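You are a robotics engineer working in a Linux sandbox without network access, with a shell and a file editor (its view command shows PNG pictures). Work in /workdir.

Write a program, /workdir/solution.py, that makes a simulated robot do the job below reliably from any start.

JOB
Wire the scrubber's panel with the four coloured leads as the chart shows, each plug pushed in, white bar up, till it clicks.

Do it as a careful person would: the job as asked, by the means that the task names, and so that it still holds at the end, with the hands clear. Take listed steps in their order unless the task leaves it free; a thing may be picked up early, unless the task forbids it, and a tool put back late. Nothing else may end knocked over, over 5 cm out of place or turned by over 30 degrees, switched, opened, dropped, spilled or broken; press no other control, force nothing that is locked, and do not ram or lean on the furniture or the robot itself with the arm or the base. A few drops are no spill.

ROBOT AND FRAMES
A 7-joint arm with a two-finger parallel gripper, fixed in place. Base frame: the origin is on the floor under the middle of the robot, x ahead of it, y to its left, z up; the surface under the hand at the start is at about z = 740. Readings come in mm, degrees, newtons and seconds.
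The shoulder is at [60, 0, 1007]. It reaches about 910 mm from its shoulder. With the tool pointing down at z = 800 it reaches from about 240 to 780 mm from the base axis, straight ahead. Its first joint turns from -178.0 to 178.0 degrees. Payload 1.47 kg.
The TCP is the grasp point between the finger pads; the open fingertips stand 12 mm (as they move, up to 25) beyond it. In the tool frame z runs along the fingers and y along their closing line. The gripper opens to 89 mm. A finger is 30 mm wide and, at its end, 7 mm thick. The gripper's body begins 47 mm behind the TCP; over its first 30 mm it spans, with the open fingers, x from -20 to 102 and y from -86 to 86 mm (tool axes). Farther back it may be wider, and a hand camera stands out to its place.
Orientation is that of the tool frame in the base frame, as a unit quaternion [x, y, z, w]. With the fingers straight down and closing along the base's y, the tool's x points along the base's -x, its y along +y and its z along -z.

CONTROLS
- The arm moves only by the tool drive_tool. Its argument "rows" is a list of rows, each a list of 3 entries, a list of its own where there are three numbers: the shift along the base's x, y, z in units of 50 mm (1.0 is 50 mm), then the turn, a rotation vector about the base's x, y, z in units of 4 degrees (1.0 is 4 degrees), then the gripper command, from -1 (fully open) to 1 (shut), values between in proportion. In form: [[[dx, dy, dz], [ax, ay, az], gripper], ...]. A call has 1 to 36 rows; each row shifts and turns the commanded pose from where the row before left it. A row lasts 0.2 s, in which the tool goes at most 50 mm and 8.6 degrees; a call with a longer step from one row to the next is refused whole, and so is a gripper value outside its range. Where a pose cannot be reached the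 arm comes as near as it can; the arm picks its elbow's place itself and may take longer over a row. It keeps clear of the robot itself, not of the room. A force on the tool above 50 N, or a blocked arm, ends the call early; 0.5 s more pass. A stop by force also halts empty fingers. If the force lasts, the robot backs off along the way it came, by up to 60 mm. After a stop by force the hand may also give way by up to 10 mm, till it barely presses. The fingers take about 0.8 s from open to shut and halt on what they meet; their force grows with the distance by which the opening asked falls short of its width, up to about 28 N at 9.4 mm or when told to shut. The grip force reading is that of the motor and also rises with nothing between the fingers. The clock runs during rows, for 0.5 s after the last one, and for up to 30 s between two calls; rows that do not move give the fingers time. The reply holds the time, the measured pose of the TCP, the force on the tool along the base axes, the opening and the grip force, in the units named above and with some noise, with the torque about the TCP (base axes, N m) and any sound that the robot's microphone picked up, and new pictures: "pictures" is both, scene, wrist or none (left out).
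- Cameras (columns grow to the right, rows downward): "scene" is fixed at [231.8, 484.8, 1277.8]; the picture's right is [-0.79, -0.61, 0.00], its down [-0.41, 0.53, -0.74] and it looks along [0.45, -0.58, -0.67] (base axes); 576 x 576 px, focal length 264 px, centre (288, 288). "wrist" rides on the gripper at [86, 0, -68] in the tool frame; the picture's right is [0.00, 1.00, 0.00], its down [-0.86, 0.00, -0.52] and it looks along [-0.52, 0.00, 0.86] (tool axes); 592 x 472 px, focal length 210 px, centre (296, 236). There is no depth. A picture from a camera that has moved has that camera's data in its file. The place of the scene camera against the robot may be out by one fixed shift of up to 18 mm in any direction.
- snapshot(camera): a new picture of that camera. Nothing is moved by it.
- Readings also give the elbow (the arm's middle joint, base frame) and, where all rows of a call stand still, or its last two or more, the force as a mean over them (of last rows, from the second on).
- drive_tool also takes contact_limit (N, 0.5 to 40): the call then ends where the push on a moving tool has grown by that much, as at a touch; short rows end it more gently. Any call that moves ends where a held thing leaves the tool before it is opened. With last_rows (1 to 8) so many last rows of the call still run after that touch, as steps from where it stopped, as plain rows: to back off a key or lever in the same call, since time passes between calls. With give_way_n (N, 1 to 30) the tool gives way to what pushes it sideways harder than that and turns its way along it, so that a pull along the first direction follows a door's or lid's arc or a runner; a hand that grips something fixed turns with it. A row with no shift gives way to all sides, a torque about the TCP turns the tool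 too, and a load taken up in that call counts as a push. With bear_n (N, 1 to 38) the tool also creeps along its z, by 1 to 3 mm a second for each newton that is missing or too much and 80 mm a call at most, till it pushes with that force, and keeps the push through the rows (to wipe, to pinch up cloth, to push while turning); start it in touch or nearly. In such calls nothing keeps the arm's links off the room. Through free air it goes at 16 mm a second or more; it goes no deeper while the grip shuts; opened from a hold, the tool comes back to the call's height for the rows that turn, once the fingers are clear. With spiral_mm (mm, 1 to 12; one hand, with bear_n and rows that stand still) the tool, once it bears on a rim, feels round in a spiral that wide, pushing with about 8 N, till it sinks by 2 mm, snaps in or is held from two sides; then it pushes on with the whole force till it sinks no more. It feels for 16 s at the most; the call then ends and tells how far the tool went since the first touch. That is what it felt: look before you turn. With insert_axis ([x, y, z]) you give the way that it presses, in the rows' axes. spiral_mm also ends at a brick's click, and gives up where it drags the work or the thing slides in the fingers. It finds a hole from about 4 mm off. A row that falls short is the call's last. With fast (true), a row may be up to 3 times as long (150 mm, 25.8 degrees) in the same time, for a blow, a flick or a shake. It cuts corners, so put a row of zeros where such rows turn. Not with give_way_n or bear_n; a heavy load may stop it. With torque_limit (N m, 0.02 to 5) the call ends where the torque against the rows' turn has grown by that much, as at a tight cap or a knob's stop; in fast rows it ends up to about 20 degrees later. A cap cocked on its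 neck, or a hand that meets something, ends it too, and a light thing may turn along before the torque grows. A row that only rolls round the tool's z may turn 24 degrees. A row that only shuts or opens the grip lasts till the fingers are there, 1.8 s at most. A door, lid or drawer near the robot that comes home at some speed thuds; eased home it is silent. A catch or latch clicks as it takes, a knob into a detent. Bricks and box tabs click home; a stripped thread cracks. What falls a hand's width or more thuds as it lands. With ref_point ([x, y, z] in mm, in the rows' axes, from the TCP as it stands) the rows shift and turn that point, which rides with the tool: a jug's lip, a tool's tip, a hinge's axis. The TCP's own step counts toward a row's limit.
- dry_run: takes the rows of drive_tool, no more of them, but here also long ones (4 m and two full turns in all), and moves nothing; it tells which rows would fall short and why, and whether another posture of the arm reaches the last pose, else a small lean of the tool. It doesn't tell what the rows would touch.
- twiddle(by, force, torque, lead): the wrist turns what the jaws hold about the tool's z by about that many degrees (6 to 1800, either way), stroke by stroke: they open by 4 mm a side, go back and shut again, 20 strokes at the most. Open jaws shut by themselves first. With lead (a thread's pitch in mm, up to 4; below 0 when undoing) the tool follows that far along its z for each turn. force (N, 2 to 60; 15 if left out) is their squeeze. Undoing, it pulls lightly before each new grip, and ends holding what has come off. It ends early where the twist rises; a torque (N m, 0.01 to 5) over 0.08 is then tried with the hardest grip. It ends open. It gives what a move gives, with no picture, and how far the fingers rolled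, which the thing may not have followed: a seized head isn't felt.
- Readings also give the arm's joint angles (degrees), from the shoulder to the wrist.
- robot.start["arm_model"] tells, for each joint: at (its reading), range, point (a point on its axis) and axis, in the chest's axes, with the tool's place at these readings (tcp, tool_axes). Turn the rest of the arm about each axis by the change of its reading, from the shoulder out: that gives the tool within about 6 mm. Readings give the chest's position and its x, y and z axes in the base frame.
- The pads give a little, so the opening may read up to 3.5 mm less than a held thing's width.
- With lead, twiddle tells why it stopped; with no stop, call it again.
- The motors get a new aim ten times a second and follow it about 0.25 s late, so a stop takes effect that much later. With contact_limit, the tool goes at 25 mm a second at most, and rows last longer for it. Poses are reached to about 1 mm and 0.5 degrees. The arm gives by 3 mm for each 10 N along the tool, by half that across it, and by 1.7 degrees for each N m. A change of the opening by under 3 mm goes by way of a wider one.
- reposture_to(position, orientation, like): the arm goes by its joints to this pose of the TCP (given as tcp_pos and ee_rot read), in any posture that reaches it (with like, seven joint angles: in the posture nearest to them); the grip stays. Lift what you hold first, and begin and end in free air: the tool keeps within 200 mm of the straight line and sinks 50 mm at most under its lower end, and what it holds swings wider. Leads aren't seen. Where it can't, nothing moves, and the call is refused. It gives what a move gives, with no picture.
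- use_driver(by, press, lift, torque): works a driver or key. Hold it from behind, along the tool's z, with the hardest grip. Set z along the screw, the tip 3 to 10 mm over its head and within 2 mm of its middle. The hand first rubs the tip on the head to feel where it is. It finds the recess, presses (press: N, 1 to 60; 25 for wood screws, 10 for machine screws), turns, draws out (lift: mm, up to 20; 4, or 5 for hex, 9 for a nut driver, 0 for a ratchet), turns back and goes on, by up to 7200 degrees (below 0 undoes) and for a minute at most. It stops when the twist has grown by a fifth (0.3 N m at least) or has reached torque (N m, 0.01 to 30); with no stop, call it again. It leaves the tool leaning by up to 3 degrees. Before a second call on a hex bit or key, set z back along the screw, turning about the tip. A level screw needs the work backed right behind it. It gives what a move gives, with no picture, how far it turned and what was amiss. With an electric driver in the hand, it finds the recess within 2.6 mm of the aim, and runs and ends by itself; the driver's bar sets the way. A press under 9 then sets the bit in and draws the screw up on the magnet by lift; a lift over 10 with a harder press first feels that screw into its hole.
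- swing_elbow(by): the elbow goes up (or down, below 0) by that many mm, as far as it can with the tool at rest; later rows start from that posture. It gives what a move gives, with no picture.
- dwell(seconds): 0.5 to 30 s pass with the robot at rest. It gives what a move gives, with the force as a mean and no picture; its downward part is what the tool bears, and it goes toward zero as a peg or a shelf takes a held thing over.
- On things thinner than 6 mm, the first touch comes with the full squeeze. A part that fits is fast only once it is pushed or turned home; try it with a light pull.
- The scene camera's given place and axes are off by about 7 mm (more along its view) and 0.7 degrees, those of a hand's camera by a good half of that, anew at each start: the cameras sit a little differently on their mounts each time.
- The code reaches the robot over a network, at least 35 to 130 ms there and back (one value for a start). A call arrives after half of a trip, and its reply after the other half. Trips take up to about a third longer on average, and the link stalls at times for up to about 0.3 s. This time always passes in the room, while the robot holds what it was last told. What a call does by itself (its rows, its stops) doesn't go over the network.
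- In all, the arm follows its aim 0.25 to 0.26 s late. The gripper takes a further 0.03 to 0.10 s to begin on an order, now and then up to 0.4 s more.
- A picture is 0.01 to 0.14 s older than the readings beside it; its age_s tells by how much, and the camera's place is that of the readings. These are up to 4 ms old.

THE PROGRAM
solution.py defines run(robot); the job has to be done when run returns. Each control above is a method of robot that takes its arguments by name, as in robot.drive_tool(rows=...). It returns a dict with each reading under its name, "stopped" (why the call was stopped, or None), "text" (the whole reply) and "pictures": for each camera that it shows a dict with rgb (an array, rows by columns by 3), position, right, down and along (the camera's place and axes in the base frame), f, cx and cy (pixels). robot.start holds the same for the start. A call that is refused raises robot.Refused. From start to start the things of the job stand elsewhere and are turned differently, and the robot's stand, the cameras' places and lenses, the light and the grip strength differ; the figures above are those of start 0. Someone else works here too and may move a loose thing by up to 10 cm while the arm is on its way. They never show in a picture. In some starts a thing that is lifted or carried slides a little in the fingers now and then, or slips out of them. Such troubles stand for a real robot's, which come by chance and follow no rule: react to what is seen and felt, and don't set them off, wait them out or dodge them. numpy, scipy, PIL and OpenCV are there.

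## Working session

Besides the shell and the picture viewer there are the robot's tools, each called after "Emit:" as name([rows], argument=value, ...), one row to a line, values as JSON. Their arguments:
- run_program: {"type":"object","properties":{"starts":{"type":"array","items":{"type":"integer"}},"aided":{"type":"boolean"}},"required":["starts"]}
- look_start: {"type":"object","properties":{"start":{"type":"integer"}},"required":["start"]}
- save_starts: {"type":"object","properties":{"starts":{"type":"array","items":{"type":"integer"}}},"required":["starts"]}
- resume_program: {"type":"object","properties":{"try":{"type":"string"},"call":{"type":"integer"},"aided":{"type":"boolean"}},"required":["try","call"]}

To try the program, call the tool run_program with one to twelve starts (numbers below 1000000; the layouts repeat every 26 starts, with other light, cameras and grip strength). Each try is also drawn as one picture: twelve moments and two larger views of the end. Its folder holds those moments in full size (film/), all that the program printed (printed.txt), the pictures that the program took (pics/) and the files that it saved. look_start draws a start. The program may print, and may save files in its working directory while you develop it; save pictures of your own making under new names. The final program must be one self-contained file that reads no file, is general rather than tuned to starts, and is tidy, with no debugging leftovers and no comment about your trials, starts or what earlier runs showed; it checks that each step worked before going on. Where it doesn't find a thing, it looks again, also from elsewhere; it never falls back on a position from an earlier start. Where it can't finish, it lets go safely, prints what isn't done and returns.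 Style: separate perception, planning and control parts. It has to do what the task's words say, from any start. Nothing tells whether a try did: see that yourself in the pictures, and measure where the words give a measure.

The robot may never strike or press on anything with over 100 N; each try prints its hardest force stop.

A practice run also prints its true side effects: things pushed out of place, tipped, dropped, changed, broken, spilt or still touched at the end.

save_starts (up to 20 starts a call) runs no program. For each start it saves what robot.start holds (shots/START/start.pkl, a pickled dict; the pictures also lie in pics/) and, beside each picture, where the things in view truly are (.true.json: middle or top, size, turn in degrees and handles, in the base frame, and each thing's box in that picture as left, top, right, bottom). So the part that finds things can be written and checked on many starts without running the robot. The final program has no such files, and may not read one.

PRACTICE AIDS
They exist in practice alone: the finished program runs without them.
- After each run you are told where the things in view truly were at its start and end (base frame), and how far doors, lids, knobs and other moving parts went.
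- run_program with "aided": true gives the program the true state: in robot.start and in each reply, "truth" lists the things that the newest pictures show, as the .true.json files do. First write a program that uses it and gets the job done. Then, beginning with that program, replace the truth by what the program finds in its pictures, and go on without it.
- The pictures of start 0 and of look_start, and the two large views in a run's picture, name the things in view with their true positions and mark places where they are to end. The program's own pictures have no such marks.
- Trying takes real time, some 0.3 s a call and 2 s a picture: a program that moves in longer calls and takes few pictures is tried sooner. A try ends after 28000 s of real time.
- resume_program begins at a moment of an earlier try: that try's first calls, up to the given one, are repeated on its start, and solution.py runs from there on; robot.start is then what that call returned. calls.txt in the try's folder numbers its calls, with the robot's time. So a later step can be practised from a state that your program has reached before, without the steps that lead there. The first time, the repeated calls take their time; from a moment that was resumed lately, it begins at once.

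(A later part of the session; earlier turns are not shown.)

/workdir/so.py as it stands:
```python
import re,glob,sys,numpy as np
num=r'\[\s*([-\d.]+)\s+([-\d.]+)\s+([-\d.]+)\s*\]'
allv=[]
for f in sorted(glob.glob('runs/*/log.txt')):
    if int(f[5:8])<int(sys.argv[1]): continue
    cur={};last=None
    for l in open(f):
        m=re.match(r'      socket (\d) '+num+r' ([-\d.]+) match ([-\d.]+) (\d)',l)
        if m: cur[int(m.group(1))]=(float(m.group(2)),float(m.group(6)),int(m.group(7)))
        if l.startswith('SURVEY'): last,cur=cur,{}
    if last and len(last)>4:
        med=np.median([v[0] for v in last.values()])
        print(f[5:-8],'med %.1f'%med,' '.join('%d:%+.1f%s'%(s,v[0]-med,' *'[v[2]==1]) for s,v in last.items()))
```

```bash
cd /workdir && python3 so.py 26; grep -v -E "option|remedy|  socket |      t .*heard None|   at |   down|touched|wind wrist|close |heard snap" runs/026_start31/log.txt | cut -c1-150 | sed -n '/SURVEY 0 /,$p' 
```

```text
026_start26 med -0.9 0:+0.1  1:+0.8* 2:-0.3  3:+0.2  4:+0.1  5:-0.1  6:-0.2* 7:-0.1 
026_start31 med -0.9 0:+0.2  1:+0.0* 2:-0.4  3:-0.2  4:-0.1  5:-1.3  6:+0.0* 7:+0.1 
026_start32 med -1.3 0:+0.0  1:+0.5* 2:-0.2  3:+0.0  4:+0.0  5:-0.1  6:+0.2* 7:+0.1 
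026_start34 med -1.4 0:+1.0  1:+1.2* 2:+0.0  3:+0.0  4:+0.0  5:+0.0  6:-0.2* 7:-0.7 
026_start35 med -0.9 0:+0.5  1:+0.8* 2:+0.0  3:+0.0  4:+0.0  5:+0.0  6:+0.1* 7:-0.2 
026_start36 med -1.3 0:+0.0  1:+0.5* 2:-0.5  3:-0.2  4:-0.2  5:+0.0  6:+0.2* 7:+0.0 
026_start41 med -1.1 0:-0.2  1:+0.6* 2:-0.4  3:+0.1  4:+0.1  5:-0.1  6:-0.1  7:+0.2*
026_start42 med -1.4 0:+0.1  1:+0.7* 2:-0.0  3:-0.0  4:+0.1  5:+0.1  6:-0.0* 7:-0.1 
026_start43 med -1.5 0:+0.4  1:+1.2* 2:-0.1  3:+0.0  4:+0.2  5:+0.0  6:-0.1* 7:-0.2 
026_start44 med -1.3 0:+0.6  1:+0.3* 2:-0.2  3:+0.0  4:+0.2  5:+0.0  6:-0.2* 7:-0.3 
026_start45 med -1.2 0:+0.0  1:+0.9* 2:-0.2  3:+0.0  4:-0.2  5:+0.2  6:+0.0* 7:-0.2 
026_start59 med -0.8 0:-0.1  1:+0.8* 2:-0.1  3:+0.1  4:-0.1  5:+0.3  6:-0.4* 7:+0.2 
SURVEY 0 views 6 to 11 t 54.4 seated [] home []
   plug red [-67.7  48.4   8.4] yaw 11.6 pitch 0.0 roll 0.0 match 0.87
   plug red [-87.9 150.4   8.3] yaw 12.0 pitch 0.0 roll 0.0 match 0.85
   plug yellow [-170.1 -271.4    8.5] yaw 7.0 pitch 0.0 roll 0.0 match 0.86
   plug yellow [-182.3 -168.2    8.7] yaw 7.1 pitch 0.0 roll 0.0 match 0.84
   plug green [ -99.4 -123.4    8.5] yaw 37.2 pitch 0.0 roll 0.0 match 0.88
   plug green [-162.1  -40.5    8.2] yaw 37.4 pitch 0.0 roll 0.0 match 0.87
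   plug blue [-75.7 346.    7.7] yaw 27.8 pitch 0.0 roll 0.0 match 0.87
   plug blue [-27.8 253.4   7.9] yaw 27.7 pitch 0.0 roll 0.0 match 0.83
STEP insert red body -> 0 side -1 gap 36.0 cost 0.0/0.5 hand [-93. 149.  26.] [12.  0.  0.] to [-39. 290.  57.] t 54.4
   gap 22.2 27.1 held [  5.7   0.  -18.4] [17, 36, 34, 110, -29, 43, -168]
Setback with a red plug: the arm was stopped: stopped in row 6: the held thing left the tool; the commanded pose is now the measured one
SURVEY 1 views 13 to 18 t 118.9 seated [] home []
   plug red [-67.9  48.5   8.3] yaw 11.6 pitch 0.0 roll 0.0 match 0.87
   plug red [-86.4 156.4   8.2] yaw 12.3 pitch 0.0 roll 0.0 match 0.86
   plug yellow [-182.3 -168.3    8.4] yaw 7.0 pitch 0.0 roll 0.0 match 0.85
   plug yellow [-170.2 -271.3    8.5] yaw 7.1 pitch 0.0 roll 0.0 match 0.83
   plug green [ -99.6 -123.4    8.1] yaw 37.2 pitch 0.0 roll 0.0 match 0.88
   plug green [-162.   -40.5    8. ] yaw 37.2 pitch 0.0 roll 0.0 match 0.87
   plug blue [-75.8 346.    7.7] yaw 27.9 pitch 0.0 roll 0.0 match 0.88
   plug blue [-27.9 253.4   8. ] yaw 27.8 pitch 0.0 roll 0.0 match 0.82
STEP insert red body -> 3 side -1 gap 36.0 cost 0.0/1.3 hand [-73.  47.  26.] [12.  0.  0.] to [-39.  25.  57.] t 118.9
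   gap 22.0 26.8 held [  6.    0.  -18.9] [-10, 55, 60, 102, -56, 59, -164]
   in hand: off [ 1.5 -0.3 -0.9] pitch -3.2
   pushed [-0.6 -0.   0.4] snap 1 [-2, 57, 57, 85, -50, 66, -161]
SURVEY 2 views 21 to 26 t 190.2 seated [3] home [3]
   plug red [-83.2 158.1   8.3] yaw 21.6 pitch 0.0 roll 0.0 match 0.86
   plug yellow [-182.1 -168.3    8.8] yaw 7.1 pitch 0.0 roll 0.0 match 0.84
   plug yellow [-170.  -271.7    8.4] yaw 7.1 pitch 0.0 roll 0.0 match 0.84
   plug green [-162.   -40.5    8.5] yaw 37.1 pitch 0.0 roll 0.0 match 0.89
   plug green [ -99.5 -123.5    8.2] yaw 37.2 pitch 0.0 roll 0.0 match 0.87
   plug blue [-75.9 345.7   8.2] yaw 27.8 pitch 0.0 roll 0.0 match 0.88
   plug blue [-27.9 253.5   8.1] yaw 27.7 pitch 0.0 roll 0.0 match 0.82
STEP insert green body -> 7 side 1 gap 36.0 cost 0.8/2.7 hand [-106. -129.   28.] [37. -8.  0.] to [ -43. -290.   59.] t 190.2
   gap 21.7 27.0 held [  5.5   0.  -21.2] [12, 34, 8, 106, 4, 37, 113]
   in hand: off [ 0.2 -0.3  1.6] pitch 2.4
   pushed [-0.4 -0.2  1. ] snap 1 [12, 64, -3, 48, 9, 64, 142]
SURVEY 3 views 29 to 34 t 267.0 seated [3, 7] home [3, 7]
   plug red [-83.1 158.    7.8] yaw 21.6 pitch 0.0 roll 0.0 match 0.87
   plug yellow [-182.1 -168.5    8.3] yaw 7.0 pitch 0.0 roll 0.0 match 0.84
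   plug yellow [-170.3 -271.7    8.3] yaw 6.9 pitch 0.0 roll 0.0 match 0.81
   plug green [-153.6  -44.8    8.3] yaw 76.5 pitch 0.0 roll 0.0 match 0.88
   plug blue [-76.  345.8   8.2] yaw 27.6 pitch 0.0 roll 0.0 match 0.88
   plug blue [-28.2 253.5   8.3] yaw 27.7 pitch 0.0 roll 0.0 match 0.82
STEP insert yellow body -> 2 side 1 gap 36.0 cost 0.0/0.0 hand [-188. -169.   26.] [7. 0. 0.] to [-39.  75.  57.] t 267.0
   gap 22.0 27.1 held [  5.9   0.  -18.4] [60, 41, -50, 113, 44, 47, 112]
   in hand: off [ 2.  -0.2 -2. ] pitch -3.5
   pushed [-1.  -0.1 -0. ] snap 1 [78, 50, -48, 88, 40, 59, 155]
SURVEY 4 views 37 to 42 t 348.1 seated [2, 3, 7] home [2, 3, 7]
   plug red [-16.8 195.8   8.4] yaw 13.8 pitch 0.0 roll 0.0 match 0.79
   plug yellow [-159.7 -205.     8.9] yaw -70.9 pitch 0.0 roll 0.0 match 0.84
   plug green [-130.6   74.4   12.6] yaw 86.7 pitch -18.6 roll 3.6 match 0.87
   plug blue [-75.9 346.    7.9] yaw 27.9 pitch 0.0 roll 0.0 match 0.88
   plug blue [-27.9 253.6   8.1] yaw 27.7 pitch 0.0 roll 0.0 match 0.82
STEP insert blue body -> 4 side 1 gap 31.0 cost 1.8/2.1 hand [-36. 249.  28.] [28. -8. -0.] to [-43. -25.  59.] t 348.1
   gap 22.1 26.9 held [  5.4   0.  -20.9] [96, 49, -45, 98, 50, 46, 135]
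   in hand: off [ 1.3 -0.1  0.7] pitch 2.1
   pushed [-0.5  0.4  1.2] snap 1 [72, 50, -51, 94, 52, 52, 137]
SURVEY 5 views 45 to 49 t 417.7 seated [2, 3, 4, 7] home [2, 3, 4, 7]
   plug red [-16.7 195.7   8.5] yaw 13.4 pitch 0.0 roll 0.0 match 0.79
   plug yellow [-159.7 -205.1    8.2] yaw -71.0 pitch 0.0 roll 0.0 match 0.82
   plug green [-130.5   73.8   12.7] yaw 86.6 pitch -19.7 roll -1.6 match 0.84
   plug blue [-108.   242.9    8.3] yaw 53.9 pitch 0.0 roll 0.0 match 0.88
STEP insert blue body -> 1 side 1 gap 36.0 cost 0.0/7.6 hand [-111.  238.   26.] [54.  0.  0.] to [-39. 190.  57.] t 417.7
   gap 22.2 26.7 held [  5.9   0.  -18.7] [103, 42, -49, 110, 42, 48, 112]
   in hand: off [ 2.9 -0.3 -1.8] pitch -1.0
   pushed [-0.8  0.2  0.6] snap 1 [91, 55, -54, 86, 47, 64, 163]
SURVEY 6 views 52 to 56 t 477.2 seated [1, 2, 3, 4, 7] home [1, 2, 3, 4, 7]
   plug red [ -7.8 200.1   7.7] yaw 12.7 pitch 0.0 roll 0.0 match 0.76
   plug yellow [-159.8 -204.9    8.4] yaw -71.2 pitch 0.0 roll 0.0 match 0.82
   plug green [-131.    71.3   11.7] yaw 87.0 pitch -18.1 roll 3.7 match 0.81
STEP lay yellow body -> None side -1 gap 36.0 cost 0.0/17.9 hand [-162. -200.   26.] [-71.   0.   0.] to [ -75. -189.   28.] t 477.2
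   gap 22.1 27.5 held [  5.7   0.  -17.2] [14, 34, -3, 106, 2, 41, -143]
SURVEY 7 views 58 to 62 t 534.2 seated [1, 2, 3, 4, 7] home [1, 2, 3, 4, 7]
   plug yellow [ -65.4 -191.     8.3] yaw -39.5 pitch 0.0 roll 0.0 match 0.84
   plug green [-132.6   64.3   11.8] yaw 85.6 pitch -10.5 roll -6.0 match 0.89
SURVEY 8 views 63 to 69 t 564.9 seated [1, 2, 3, 4, 7] home [1, 2, 3, 4, 7]
   plug red [-11.5 195.2  12.9] yaw 25.8 pitch -1.1 roll 94.6 match 0.79
   plug yellow [ -65.2 -191.3    8. ] yaw -39.7 pitch 0.0 roll 0.0 match 0.85
   plug green [-132.7   64.3   11.9] yaw 85.7 pitch -11.3 roll -5.7 match 0.91
STEP insert yellow body -> 6 side 1 gap 36.0 cost 0.0/6.7 hand [ -69. -188.   26.] [-40.   0.   0.] to [ -39. -190.   58.] t 564.9
   gap 22.0 26.7 held [  6.3   0.  -18. ] [45, 54, -39, 82, 37, 57, 172]
   in hand: off [ 1.4 -0.1 -1. ] pitch -3.1
   pushed [-0.   0.2 -0.5] snap 1 [37, 57, -31, 65, 29, 64, 140]
SURVEY 9 views 72 to 75 t 624.9 seated [1, 2, 3, 4, 6, 7] home [1, 2, 3, 4, 6, 7]
   plug green [-134.4   58.    12. ] yaw 86.6 pitch -9.4 roll -9.0 match 0.90
SURVEY 10 views 76 to 82 t 649.8 seated [1, 2, 3, 4, 6, 7] home [1, 2, 3, 4, 6, 7]
   plug green [-134.5   57.7   12.3] yaw 86.6 pitch -9.3 roll -9.5 match 0.90
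STEP lay green body -> None side -1 gap 36.0 cost 2.8/34.2 hand [-137.   72.   32.] [-95.  -9.  10.] to [-60. -75.  32.] t 649.8
   gap 21.9 26.3 held [ 10.7   0.  -22. ] [47, 20, -5, 130, -21, 22, -70]
SURVEY 11 views 84 to 90 t 724.0 seated [1, 2, 3, 4, 6, 7] home [1, 2, 3, 4, 6, 7]
   plug red [-94.2  85.1  11.3] yaw 43.5 pitch -15.4 roll 2.5 match 0.84
   plug green [-91.8 -39.4  35. ] yaw 18.8 pitch 15.4 roll -7.4 match 0.81
STEP insert green body -> 5 side 1 gap 31.0 cost 5.5/6.0 hand [-104.  -41.   55.] [ 21. -15.  -8.] to [-40. -75.  62.] t 724.0
   gap 22.2 26.7 held [  5.7   0.  -23.1] [17, 23, 12, 126, -11, 15, 158]
   in hand: off [ 5.3 -0.2  0.3] pitch 13.8
Setback with a green plug: the plug has slid too far in the fingers
SURVEY 12 views 93 to 96 t 787.6 seated [1, 2, 3, 4, 6, 7] home [1, 2, 3, 4, 6, 7]
   plug red [-99.7  89.5  11.4] yaw 46.0 pitch -13.6 roll 3.3 match 0.84
   plug green [-52.2 -77.8  14.7] yaw -10.4 pitch -11.2 roll 23.7 match 0.83
STEP insert green body -> 5 side 1 gap 31.0 cost 1.0/1.0 hand [-54. -87.  36.] [-6. 10. 24.] to [-39. -75.  62.] t 787.6
   gap 22.1 26.8 held [  5.9   0.  -23.7] [39, 62, -37, 62, 49, 89, 143]
   in hand: off [ 3.6  0.2 -3.8] pitch -4.0
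   pushed [-1.   0.3  1. ] snap 1 [60, 55, -46, 77, 37, 65, 146]
SURVEY 13 views 99 to 101 t 844.6 seated [1, 2, 3, 4, 5, 6, 7] home [1, 2, 3, 4, 5, 6, 7]
   plug red [-95.4  87.6  11.8] yaw 60.0 pitch -14.1 roll 3.3 match 0.84
STEP drag red cable -> None side 1 gap 22.0 cost 8.9/27.4 hand [-167.  -41.   25.] [75.  0.  0.] to [-232.   -3.   26.] t 844.6
   gap 3.7 27.3 held [143.2   0.  -13.3] [74, 33, -47, 122, 38, 41, 61]
SURVEY 14 views 102 to 104 t 880.8 seated [1, 2, 3, 4, 5, 6, 7] home [1, 2, 3, 4, 5, 6, 7]
   plug red [-106.4   66.3   10.9] yaw 41.5 pitch -6.7 roll 0.4 match 0.88
STEP lay red body -> None side 1 gap 27.0 cost 31.9/30.4 hand [-115.   58.   35.] [41.  7. -0.] to [-85. 260.  32.] t 880.8
   gap 22.2 27.1 held [ 15.1   0.  -21.6] [33, 29, 8, 112, -12, 45, 143]
SURVEY 15 views 106 to 108 t 931.8 seated [1, 2, 3, 4, 5, 6, 7] home [1, 2, 3, 4, 5, 6, 7]
SURVEY 16 views 109 to 115 t 959.9 seated [1, 2, 3, 4, 5, 6, 7] home [1, 2, 3, 4, 5, 6, 7]
SURVEY 17 views 116 to 122 t 988.5 seated [1, 2, 3, 4, 5, 6, 7] home [1, 2, 3, 4, 5, 6, 7]
   plug red [-22.2 174.5   7.8] yaw 4.7 pitch 0.0 roll 0.0 match 0.80
STEP drag red cable -> None side 1 gap 14.0 cost 36.3/36.4 hand [-89. 144.  27.] [ 50.   0. -10.] to [-109.  103.   28.] t 988.5
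   gap 4.5 27.4 held [ 67.3   0.  -25. ] [101, 44, -53, 115, 45, 37, 107]
SURVEY 18 views 123 to 125 t 1024.2 seated [1, 2, 3, 4, 5, 6, 7] home [1, 2, 3, 4, 5, 6, 7]
   plug red [-41.8 128.5   8.4] yaw -8.7 pitch 0.0 roll 0.0 match 0.86
STEP insert red body -> 0 side 1 gap 36.0 cost 2.5/2.5 hand [-50. 130.  28.] [-9. -8.  0.] to [-43. 290.  59.] t 1024.2
   gap 21.9 27.4 held [  5.7   0.  -21.1] [81, 40, -36, 108, 36, 36, 168]
   in hand: off [-0.8 -0.7  1.6] pitch -7.3
   pushed [-0.8 -0.8  0.7] snap 1 [96, 50, -45, 89, 41, 52, 173]
SURVEY 19 views 128 to 132 t 1091.3 seated [0, 1, 2, 3, 4, 5, 6, 7] home [0, 1, 2, 3, 4, 6, 7]
STEP press green boot -> 5 side 1 gap 13.0 cost 0.4/0.4 hand [-52. -75.  65.] [ 0. -4.  0.] to [-43. -75.  65.] t 1091.3
   pressed short by 1.5 [47, 40, -25, 93, 23, 49, 148]
SURVEY 20 views 133 to 137 t 1127.1 seated [0, 1, 2, 3, 4, 5, 6, 7] home [0, 1, 3, 4, 6, 7]
STEP press yellow boot -> 2 side 1 gap 13.0 cost 0.4/0.4 hand [-52.  75.  65.] [ 0. -4.  0.] to [-43.  75.  65.] t 1127.1
   pressed short by 1.1 [48, 32, -7, 102, 6, 42, 173]
STEP press green boot -> 5 side 1 gap 13.0 cost 1.0/5.0 hand [-54. -75.  66.] [  0. -10.   0.] to [-45. -75.  66.] t 1153.6
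   pressed short by 0.9 [35, 34, -9, 101, 13, 38, 153]
SURVEY 21 views 138 to 142 t 1182.8 seated [0, 1, 2, 3, 4, 5, 6, 7] home [0, 1, 3, 4, 5, 6, 7]
STEP press yellow boot -> 2 side 1 gap 13.0 cost 1.0/5.0 hand [-54.  75.  66.] [  0. -10.   0.] to [-45.  75.  66.] t 1182.8
   pressed short by 0.9 [54, 29, -13, 110, 12, 33, 169]
SURVEY 22 views 143 to 147 t 1228.6 seated [0, 1, 2, 3, 4, 5, 6, 7] home [0, 1, 2, 3, 4, 5, 6, 7]
All eight plugs are home.
```

View /workdir/runs/026_start31/film.png

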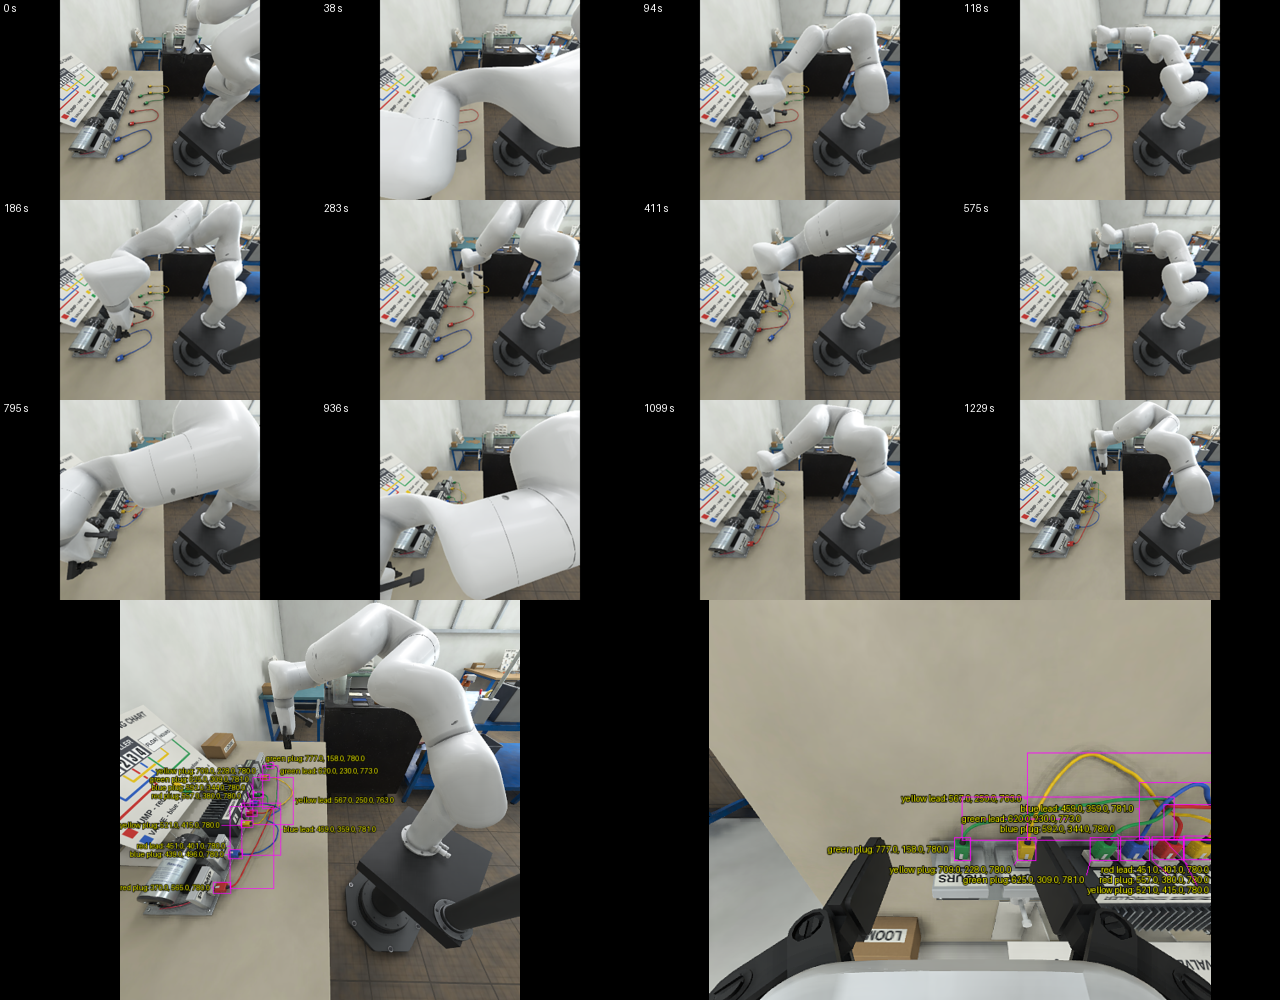

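```bash
cd /workdir && ls && wc -l src/*.py && cat build.sh && ls runs | tail -20
```

```text
ba.py
base.py
build.sh
cal0.npy
ch1.py
ch2.py
ch3.py
ch4.py
ch5.py
ch6.py
crop.py
cs.py
drags.py
e1.py
e2.py
e3.py
e4.py
exp.sh
f0.txt
f1.txt
fake.py
flat.py
h1.py
h2.py
h3.py
inhand.py
lay.py
lays.py
lg.sh
log.txt
main.py
mont.py
off.py
ortho.py
panels.pkl
pics
ps.py
pts0.npy
rect.py
rect2.py
rect3.py
rect4.py
refind.py
rs.sh
runs
sc.py
sheet.py
shots
so.py
solution.py
src
src_v1
src_v2
src_v3
src_v4
src_v5
src_v6
start0
sub.py
t1.py
t2.py
t3.py
t4.py
tools.py
v
vs.py
x1.py
x2.py
x3.py
x4.py
x5.py
x6.py
  123 src/a_model.py
  253 src/b_perception.py
  455 src/c_plugs.py
  546 src/d_planning.py
  490 src/e_control.py
   69 src/z_dev.py
 1936 total
cd /workdir; cat src/*.py > main.py
025_start64
025_start65
025_start73
025_start74
025_start76
025_start77
025_start81
025_start92
026_start26
026_start31
026_start32
026_start34
026_start35
026_start36
026_start41
026_start42
026_start43
026_start44
026_start45
026_start59
```

```bash
cd /workdir && cat src/a_model.py src/b_perception.py
```

```text
"""Wires the scrubber's panel as its chart shows.

The file has four parts: the shapes of the things, perception, planning and control.
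Lengths are in mm, angles in degrees, and a pose is a 4 x 4 matrix.

Panel frame: the origin is on the table under the middle of the sockets' fronts; x points into
the sockets, y to the left, z up.
Plug frame: the origin is the plug's middle; x points along its nose, z to its white bar.
"""
import copy
import functools
import itertools
from dataclasses import dataclass, replace

import cv2
import numpy as np
from scipy import ndimage
from scipy.optimize import least_squares
from scipy.spatial.transform import Rotation

# ======================================================================================
# Shapes
# ======================================================================================

TABLE_Z = 740.0
SHOULDER = np.array([60.0, 0.0, 1007.0])

SOCKET_NAMES = ("PUMP", "VALVE", "1", "2", "3", "4", "FLOAT", "HOURS")
SOCKET_Y = (290.0, 190.0, 75.0, 25.0, -25.0, -75.0, -190.0, -290.0)
SOCKET_Z = 40.0
LABEL_X = 14.0
TABLE_FRONT, TABLE_HALF_WIDTH = -300.0, 615.0

# The leads' colours, as red, green and blue relative to the table's colour.
COLOURS = {
    "red": np.array([1.10, 0.37, 0.39]),
    "yellow": np.array([1.30, 1.15, 0.38]),
    "green": np.array([0.35, 0.90, 0.59]),
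    "blue": np.array([0.33, 0.55, 1.20]),
}

# A plug's body has a nose in front, and behind it a boot from which the cable comes.
PLUG_TIP, PLUG_FRONT, PLUG_BACK, PLUG_TAIL = 23.0, 12.0, -14.0, -23.0
PLUG_HALF_WIDTH, PLUG_HALF_HEIGHT = 10.5, 8.0
CABLE_LENGTH = 390.0

FULL_GAP = 89.0
FINGER_HALF_WIDTH, FINGER_THICKNESS, FINGER_LENGTH = 15.0, 7.0, 25.0


def pose(position=(0, 0, 0), yaw=0.0, pitch=0.0, roll=0.0):
    """A pose whose x axis is turned left by yaw and raised by pitch, then rolled about itself."""
    matrix = np.eye(4)
    matrix[:3, :3] = Rotation.from_euler("ZYX", [yaw, -pitch, roll], degrees=True).as_matrix()
    matrix[:3, 3] = position
    return matrix


def nudge(step):
    """The pose for a shift (first three numbers) and a rotation vector (last three)."""
    matrix = np.eye(4)
    matrix[:3, :3] = cv2.Rodrigues(np.radians(np.asarray(step[3:6], float)))[0]
    matrix[:3, 3] = step[:3]
    return matrix


def shifted(frame, shift):
    moved = frame.copy()
    moved[:3, 3] += shift
    return moved


def inverse(frame):
    return np.linalg.inv(frame)


def transform(frame, points):
    return np.asarray(points, float) @ frame[:3, :3].T + frame[:3, 3]


def heading(frame):
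    return np.degrees(np.arctan2(frame[1, 0], frame[0, 0]))


def direction(yaw):
    yaw = np.radians(yaw)
    return np.stack([np.cos(yaw), np.sin(yaw), np.zeros_like(yaw)], axis=-1)


def distance(one, other):
    return float(np.linalg.norm(one[:3, 3] - other[:3, 3]))


def wrap(angle):
    return (angle + 180.0) % 360.0 - 180.0


def corners(xs, ys, zs):
    return np.array(list(itertools.product(xs, ys, zs)), float)


def socket_pose(socket):
    """The pose of a plug that is home in this socket."""
    return pose([-PLUG_FRONT, SOCKET_Y[socket], SOCKET_Z])


# The hand frame is the tool frame turned over: its origin is the TCP, x points away from the
# camera and z from the fingertips up to the wrist. A level hand has its fingers straight down.
TOOL_IN_HAND = np.diag([-1.0, 1.0, -1.0, 1.0])
CAMERA_IN_HAND = np.array([-86.0, 0.0, 68.0])


def finger_boxes(gap):
    """Boxes (x, y and z ranges, hand frame) around both fingers: tips, shanks and knuckles."""
    tip = -np.interp(gap, [22, 40, 65, FULL_GAP], [FINGER_LENGTH, 23.8, 19.5, 12.0])
    inner = gap / 2
    left = [
        ((-15, 15), (inner, inner + FINGER_THICKNESS), (tip, tip + 16)),
        ((-15, 15), (inner, inner + 14), (tip + 16, tip + 38)),
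        ((-18, 18), (inner, inner + 24), (tip + 38, tip + 54)),
        ((-20, 20), (min(inner, 15), min(inner + 42, 86)), (tip + 54, tip + 66)),
    ]
    return left + [(xs, (-ys[1], -ys[0]), zs) for xs, ys, zs in left]


# ======================================================================================
# Perception
# ======================================================================================

class View:
    """A picture of the hand's camera, with the camera's pose in some frame."""

    def __init__(self, picture, gap):
        axes = np.stack([picture["right"], picture["down"], picture["along"]], axis=1)
        left, _, right = np.linalg.svd(axes)
        self.reported = np.eye(4)
        self.reported[:3, :3], self.reported[:3, 3] = left @ right, picture["position"]
        self.camera = self.reported
        self.focal = float(picture["f"])
        self.centre = np.array([picture["cx"], picture["cy"]]) - 0.5
        self.rgb = np.asarray(picture["rgb"], np.float32)
        self.grey = self.rgb.mean(axis=2)
        self.free = self._beside_hand(gap)
        self.tint = self.leads = None

    def _beside_hand(self, gap):
        """Marks the pixels that the hand itself does not cover."""
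        hand = pose(CAMERA_IN_HAND) @ np.array(
            [[0, 0.857, 0.515, 0], [1, 0, 0, 0], [0, 0.515, -0.857, 0], [0, 0, 0, 1]])
        covered = np.zeros(self.grey.shape, np.uint8)
        for box in finger_boxes(gap) + [((-20, 20), (-86, 86), (42, 60))]:
            outline = self.project(corners(*box), hand).astype(np.int32)
            cv2.fillConvexPoly(covered, cv2.convexHull(outline), 1)
        covered[int(self.centre[1] + 0.75 * self.focal):] = 1
        return cv2.dilate(covered, np.ones((17, 17), np.uint8)) == 0

    def project(self, points, camera=None):
        camera = self.camera if camera is None else camera
        local = (points - camera[:3, 3]) @ camera[:3, :3]
        return local[..., :2] / np.maximum(local[..., 2:], 1e-3) * self.focal + self.centre

    def read(self, image, pixels):
        """The image's values at these pixels (a 2-D grid of them); zero outside the picture."""
        pixels = np.clip(pixels, -9, 9999).astype(np.float32)
        return cv2.remap(image.astype(np.float32), pixels, None, cv2.INTER_LINEAR)

    def sees(self, pixels):
        return self.read(self.free, pixels) > 0.99

    def without(self, solids):
        """The same view with these convex solids, each given by its corners, left out."""
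        view, free = copy.copy(self), self.free.astype(np.uint8)
        for solid in solids:
            cv2.fillConvexPoly(free, cv2.convexHull(np.clip(self.project(solid), -999, 1999).astype(np.int32)), 0)
        view.free = free > 0
        return view

    def sort_colours(self, table_colour):
        """Sets the picture relative to the table's colour and marks each lead's pixels."""
        self.tint = self.rgb / table_colour.astype(np.float32)
        smooth = cv2.GaussianBlur(self.tint, (0, 0), 0.7)
        level = smooth.mean(axis=2)
        chroma = smooth - level[..., None]
        strength = np.linalg.norm(chroma, axis=2) + 1e-6
        self.leads = {}
        for name, colour in COLOURS.items():
            hue = colour - colour.mean()
            likeness = chroma @ (hue / np.linalg.norm(hue)).astype(np.float32) / strength
            vivid = strength > 0.5 * np.linalg.norm(hue) / colour.mean() * level
            self.leads[name] = (likeness > 0.94) & vivid & (strength > 0.11)


def plane_grid(xs, ys, z):
    """Points of a level plane, as rows (x) by columns (y) by 3."""
    x, y = np.meshgrid(xs, ys, indexing="ij")
    return np.stack([x, y, np.full_like(x, z)], axis=-1)


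# ---- The panel -----------------------------------------------------------------------

def panel_pattern():
    """Points of the panel (x, y, z) that look light (+1) or dark (-1)."""
    points = []
    for y in SOCKET_Y:
        points += [(7, y - 6, 52, 1), (7, y + 6, 52, 1), (0, y, 41, -1), (0, y, 30, 1)]
        if abs(y) < 100:
            points += [(LABEL_X, y + side, z, 1) for side in (-9, 9) for z in (63, 77)]
        else:
            points += [(LABEL_X, y + side, 77, 0.5) for side in (-25, 0, 25)]
    points += [(LABEL_X, y, z, -1) for y in range(-100, 101, 50) for z in (30, 52, 63, 77)]
    for y in range(-80, 81, 32):
        points += [(27, y, 88, 1), (42, y, 88, 1), (16, y, 88, -1), (55, y, 88, -1)]
    return np.array(points, float)


def search_panel(view, step=4.0, span=620.0):
    """Tries all places and turns around the camera. Returns the panel's rough pose and a score."""
    pattern = panel_pattern()
    border = int(320 / step)
    xs, ys = (view.reported[axis, 3] + np.arange(-span - 320, span + 320, step) for axis in (0, 1))
    shade = np.log(cv2.GaussianBlur(view.grey, (0, 0), 0.8) + 15)
    shade -= shade.mean()
    planes = {}
    for z in set(pattern[:, 2]):
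        pixels = view.project(plane_grid(xs, ys, TABLE_Z + z), view.reported)
        seen = view.sees(pixels).astype(np.float32)
        value = view.read(shade, pixels) * seen
        planes[z] = (seen, value, value * value)
    rows, columns = len(xs) - 2 * border, len(ys) - 2 * border
    bearing = np.degrees(np.arctan2(view.reported[1, 2], view.reported[0, 2]))
    best = (-1.0, np.eye(4))
    for yaw in bearing + np.arange(-75, 76, 3):
        offsets = np.round(transform(pose(yaw=yaw), pattern[:, :3]) / step).astype(int) + border
        sums = {sign: np.zeros((3, rows, columns), np.float32) for sign in set(pattern[:, 3])}
        for (row, column, _), (_, _, z, sign) in zip(offsets, pattern):
            for total, plane in zip(sums[sign], planes[z]):
                total += plane[row:row + rows, column:column + columns]
        count, value, square = sum(sums.values())
        signs, product, _ = sum(sign * total for sign, total in sums.items())
        sign_square = sum(sign * sign * total[0] for sign, total in sums.items())
        count = count + 1e-3
        spread = (square - value ** 2 / count + 0.04 * count) * (sign_square - signs ** 2 / count)
        score = (product - signs * value / count) / np.sqrt(np.maximum(spread, 1e-3))
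        score *= np.sqrt(count / len(pattern))
        row, column = np.unravel_index(score.argmax(), score.shape)
        if score[row, column] > best[0]:
            best = (score[row, column], pose([xs[row + border], ys[column + border], TABLE_Z], yaw))
    return best[1], float(best[0])


def panel_edges():
    """Points on the rims of the labels and sockets, each with the way to its lighter side."""
    edges = []

    def rim(x, y, z, half_width, half_height, inward, across, upward):
        for side in (-1, 1):
            edges.extend((x, y + side * half_width, z + up, 0, -side * inward, 0) for up in upward)
            edges.extend((x, y + over, z + side * half_height, 0, 0, -side * inward) for over in across)

    for y in SOCKET_Y:
        if abs(y) < 100:
            rim(LABEL_X, y, 70, 13, 13, 1, (-8, -3, 3, 8), (-8, -3, 3, 8))
        else:
            rim(LABEL_X, y, 70, 37, 12, 1, (-30, -15, 0, 15, 30), ())
        rim(0, y, SOCKET_Z, 9, 6, -1, (-6, 6), (-3, 0, 3))
        edges.extend((0, y + over, SOCKET_Z - 12, 0, 0, 1) for over in (-9, 0, 9))
    edges = np.array(edges, float)
    return edges[:, :3], edges[:, 3:]


def match_edges(view, camera, reach):
    """Seeks each of the panel's edges within reach (mm) of where this camera pose puts it."""
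    points, lighter = panel_edges()
    pixels = view.project(points, camera)
    along = view.project(points + np.cross(lighter, [1, 0, 0]), camera) - pixels
    along /= np.linalg.norm(along, axis=1, keepdims=True) + 1e-9
    normal = along[:, ::-1] * [1, -1]
    scale = ((view.project(points + lighter, camera) - pixels) * normal).sum(axis=1)
    normal *= np.sign(scale)[:, None]
    offsets = np.arange(-10, 10.1, 0.25)
    line = pixels[:, None] + offsets[None, :, None] * normal[:, None]
    smooth = cv2.GaussianBlur(view.grey, (0, 0), 0.6)
    profile = sum(view.read(smooth, line + side * along[:, None]) for side in (-1, 0, 1)) / 3
    slope = np.zeros_like(profile)
    slope[:, 2:-2] = profile[:, 4:] - profile[:, :-4]
    near = np.abs(offsets) <= np.clip(reach * np.abs(scale), 1.5, 8)[:, None]
    peak = np.where(near, slope, -999).argmax(axis=1)
    before, top, after = (slope[np.arange(len(peak)), peak + k] for k in (-1, 0, 1))
    found = offsets[peak] + 0.125 * (before - after) / np.minimum(before - 2 * top + after, -1e-3)
    tried = view.sees(pixels[None])[0] & (np.abs(scale) > 0.35)
    good = tried & (top > 5) & (top >= before) & (top >= after)
    return points[good], (pixels + found[:, None] * normal)[good], normal[good], tried.sum()


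@dataclass
class Calibration:
    panel: np.ndarray   # the panel's pose in the base frame
    mount: np.ndarray   # the camera's true pose relative to its reported one
    agreement: float    # the share of the panel's edges that lie where these two put them

    def camera(self, view):
        return inverse(self.panel) @ view.reported @ self.mount


def fit_edges(views, panel):
    """Fits the panel's pose and the error of the camera's mount to the edges in these views."""
    def model(x):
        return Calibration(panel @ pose(x[:3], x[3]), nudge(x[4:10]), 0.0)

    def misfit(x, matches):
        fit = model(x)
        errors = [((view.project(points, fit.camera(view)) - pixels) * normal).sum(axis=1) + x[10]
                  for view, (points, pixels, normal, _) in zip(views, matches)]
        height = fit.panel[2, 3] - TABLE_Z
        return np.concatenate(errors + [x[4:7] / 12, x[7:10] / 1.2, [height / 5, x[10]]])

    x = np.zeros(11)
    for reach in (9, 7, 5, 3, 2, 2):
        matches = [match_edges(view, model(x).camera(view), reach) for view in views]
        result = least_squares(misfit, x, args=(matches,), loss="cauchy", f_scale=0.2 * reach)
        x = result.x
    fit = model(x)
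    fit.agreement = (np.abs(result.fun[:-8]) < 0.6).sum() / max(sum(m[3] for m in matches), 60)
    return fit


def calibrate(views, panel):
    """The best fit from several starts around the panel's rough pose."""
    fits = []
    for x, yaw in ((0, 0), (-8, 0), (8, 0), (0, 2), (0, -2), (-16, 0), (16, 0)):
        fits.append(fit_edges(views, panel @ pose([x, 0, 0], yaw)))
        if fits[-1].agreement > 0.9:
            break
    return max(fits, key=lambda fit: fit.agreement)


def table_colour(views):
    """The usual colour of the table in front of the panel."""
    grid = plane_grid(np.arange(-220.0, -40, 6), np.arange(-320.0, 320, 6), 0)
    samples = [view.read(view.rgb, view.project(grid))[view.sees(view.project(grid))] for view in views]
    return np.median(np.concatenate(samples), axis=0)


# ---- The chart -----------------------------------------------------------------------

def read_chart(view):
    """Returns the colour for each socket, or None.

    Under the chart's row of terminals eight coloured wires begin, in the order of the sockets.
    Many lines are drawn across the picture; those that cross just these eight have a vote.
    """
    names = list(COLOURS)
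    smooth = cv2.GaussianBlur(view.tint, (0, 0), 0.6)
    chroma = smooth - smooth.mean(axis=2, keepdims=True)
    ys, slopes = np.arange(400.0, -400, -1), np.arange(-0.2, 0.21, 0.02)
    votes = {}
    for height, slope in itertools.product(np.arange(130.0, 340, 3), slopes):
        zs = height + slope * ys
        line = np.stack([140 + 0.58 * zs, ys, zs], axis=-1)
        pixels = view.project(line[None])
        seen = view.sees(pixels)[0]
        if seen.sum() < 300:
            continue
        tint = view.read(chroma, pixels)[0][seen]
        tint -= np.median(tint, axis=0)
        inked = np.concatenate([[0], np.linalg.norm(tint, axis=1) > 0.22, [0]]).astype(int)
        runs = np.flatnonzero(np.diff(inked)).reshape(-1, 2)
        if len(runs) != 8 or np.diff(runs).max() > 20:
            continue
        hues = np.array([colour - colour.mean() for colour in COLOURS.values()])
        hues /= np.linalg.norm(hues, axis=1, keepdims=True)
        order = tuple(names[(hues @ tint[a:b].mean(axis=0)).argmax()] for a, b in runs)
        if sorted(order[2:6]) == sorted(order[:2] + order[6:]) == sorted(names):
            votes[order] = votes.get(order, 0) + 1
    winner = max(votes, key=votes.get, default=None)
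    return winner if winner and votes[winner] >= max(4, 0.9 * sum(votes.values())) else None
```

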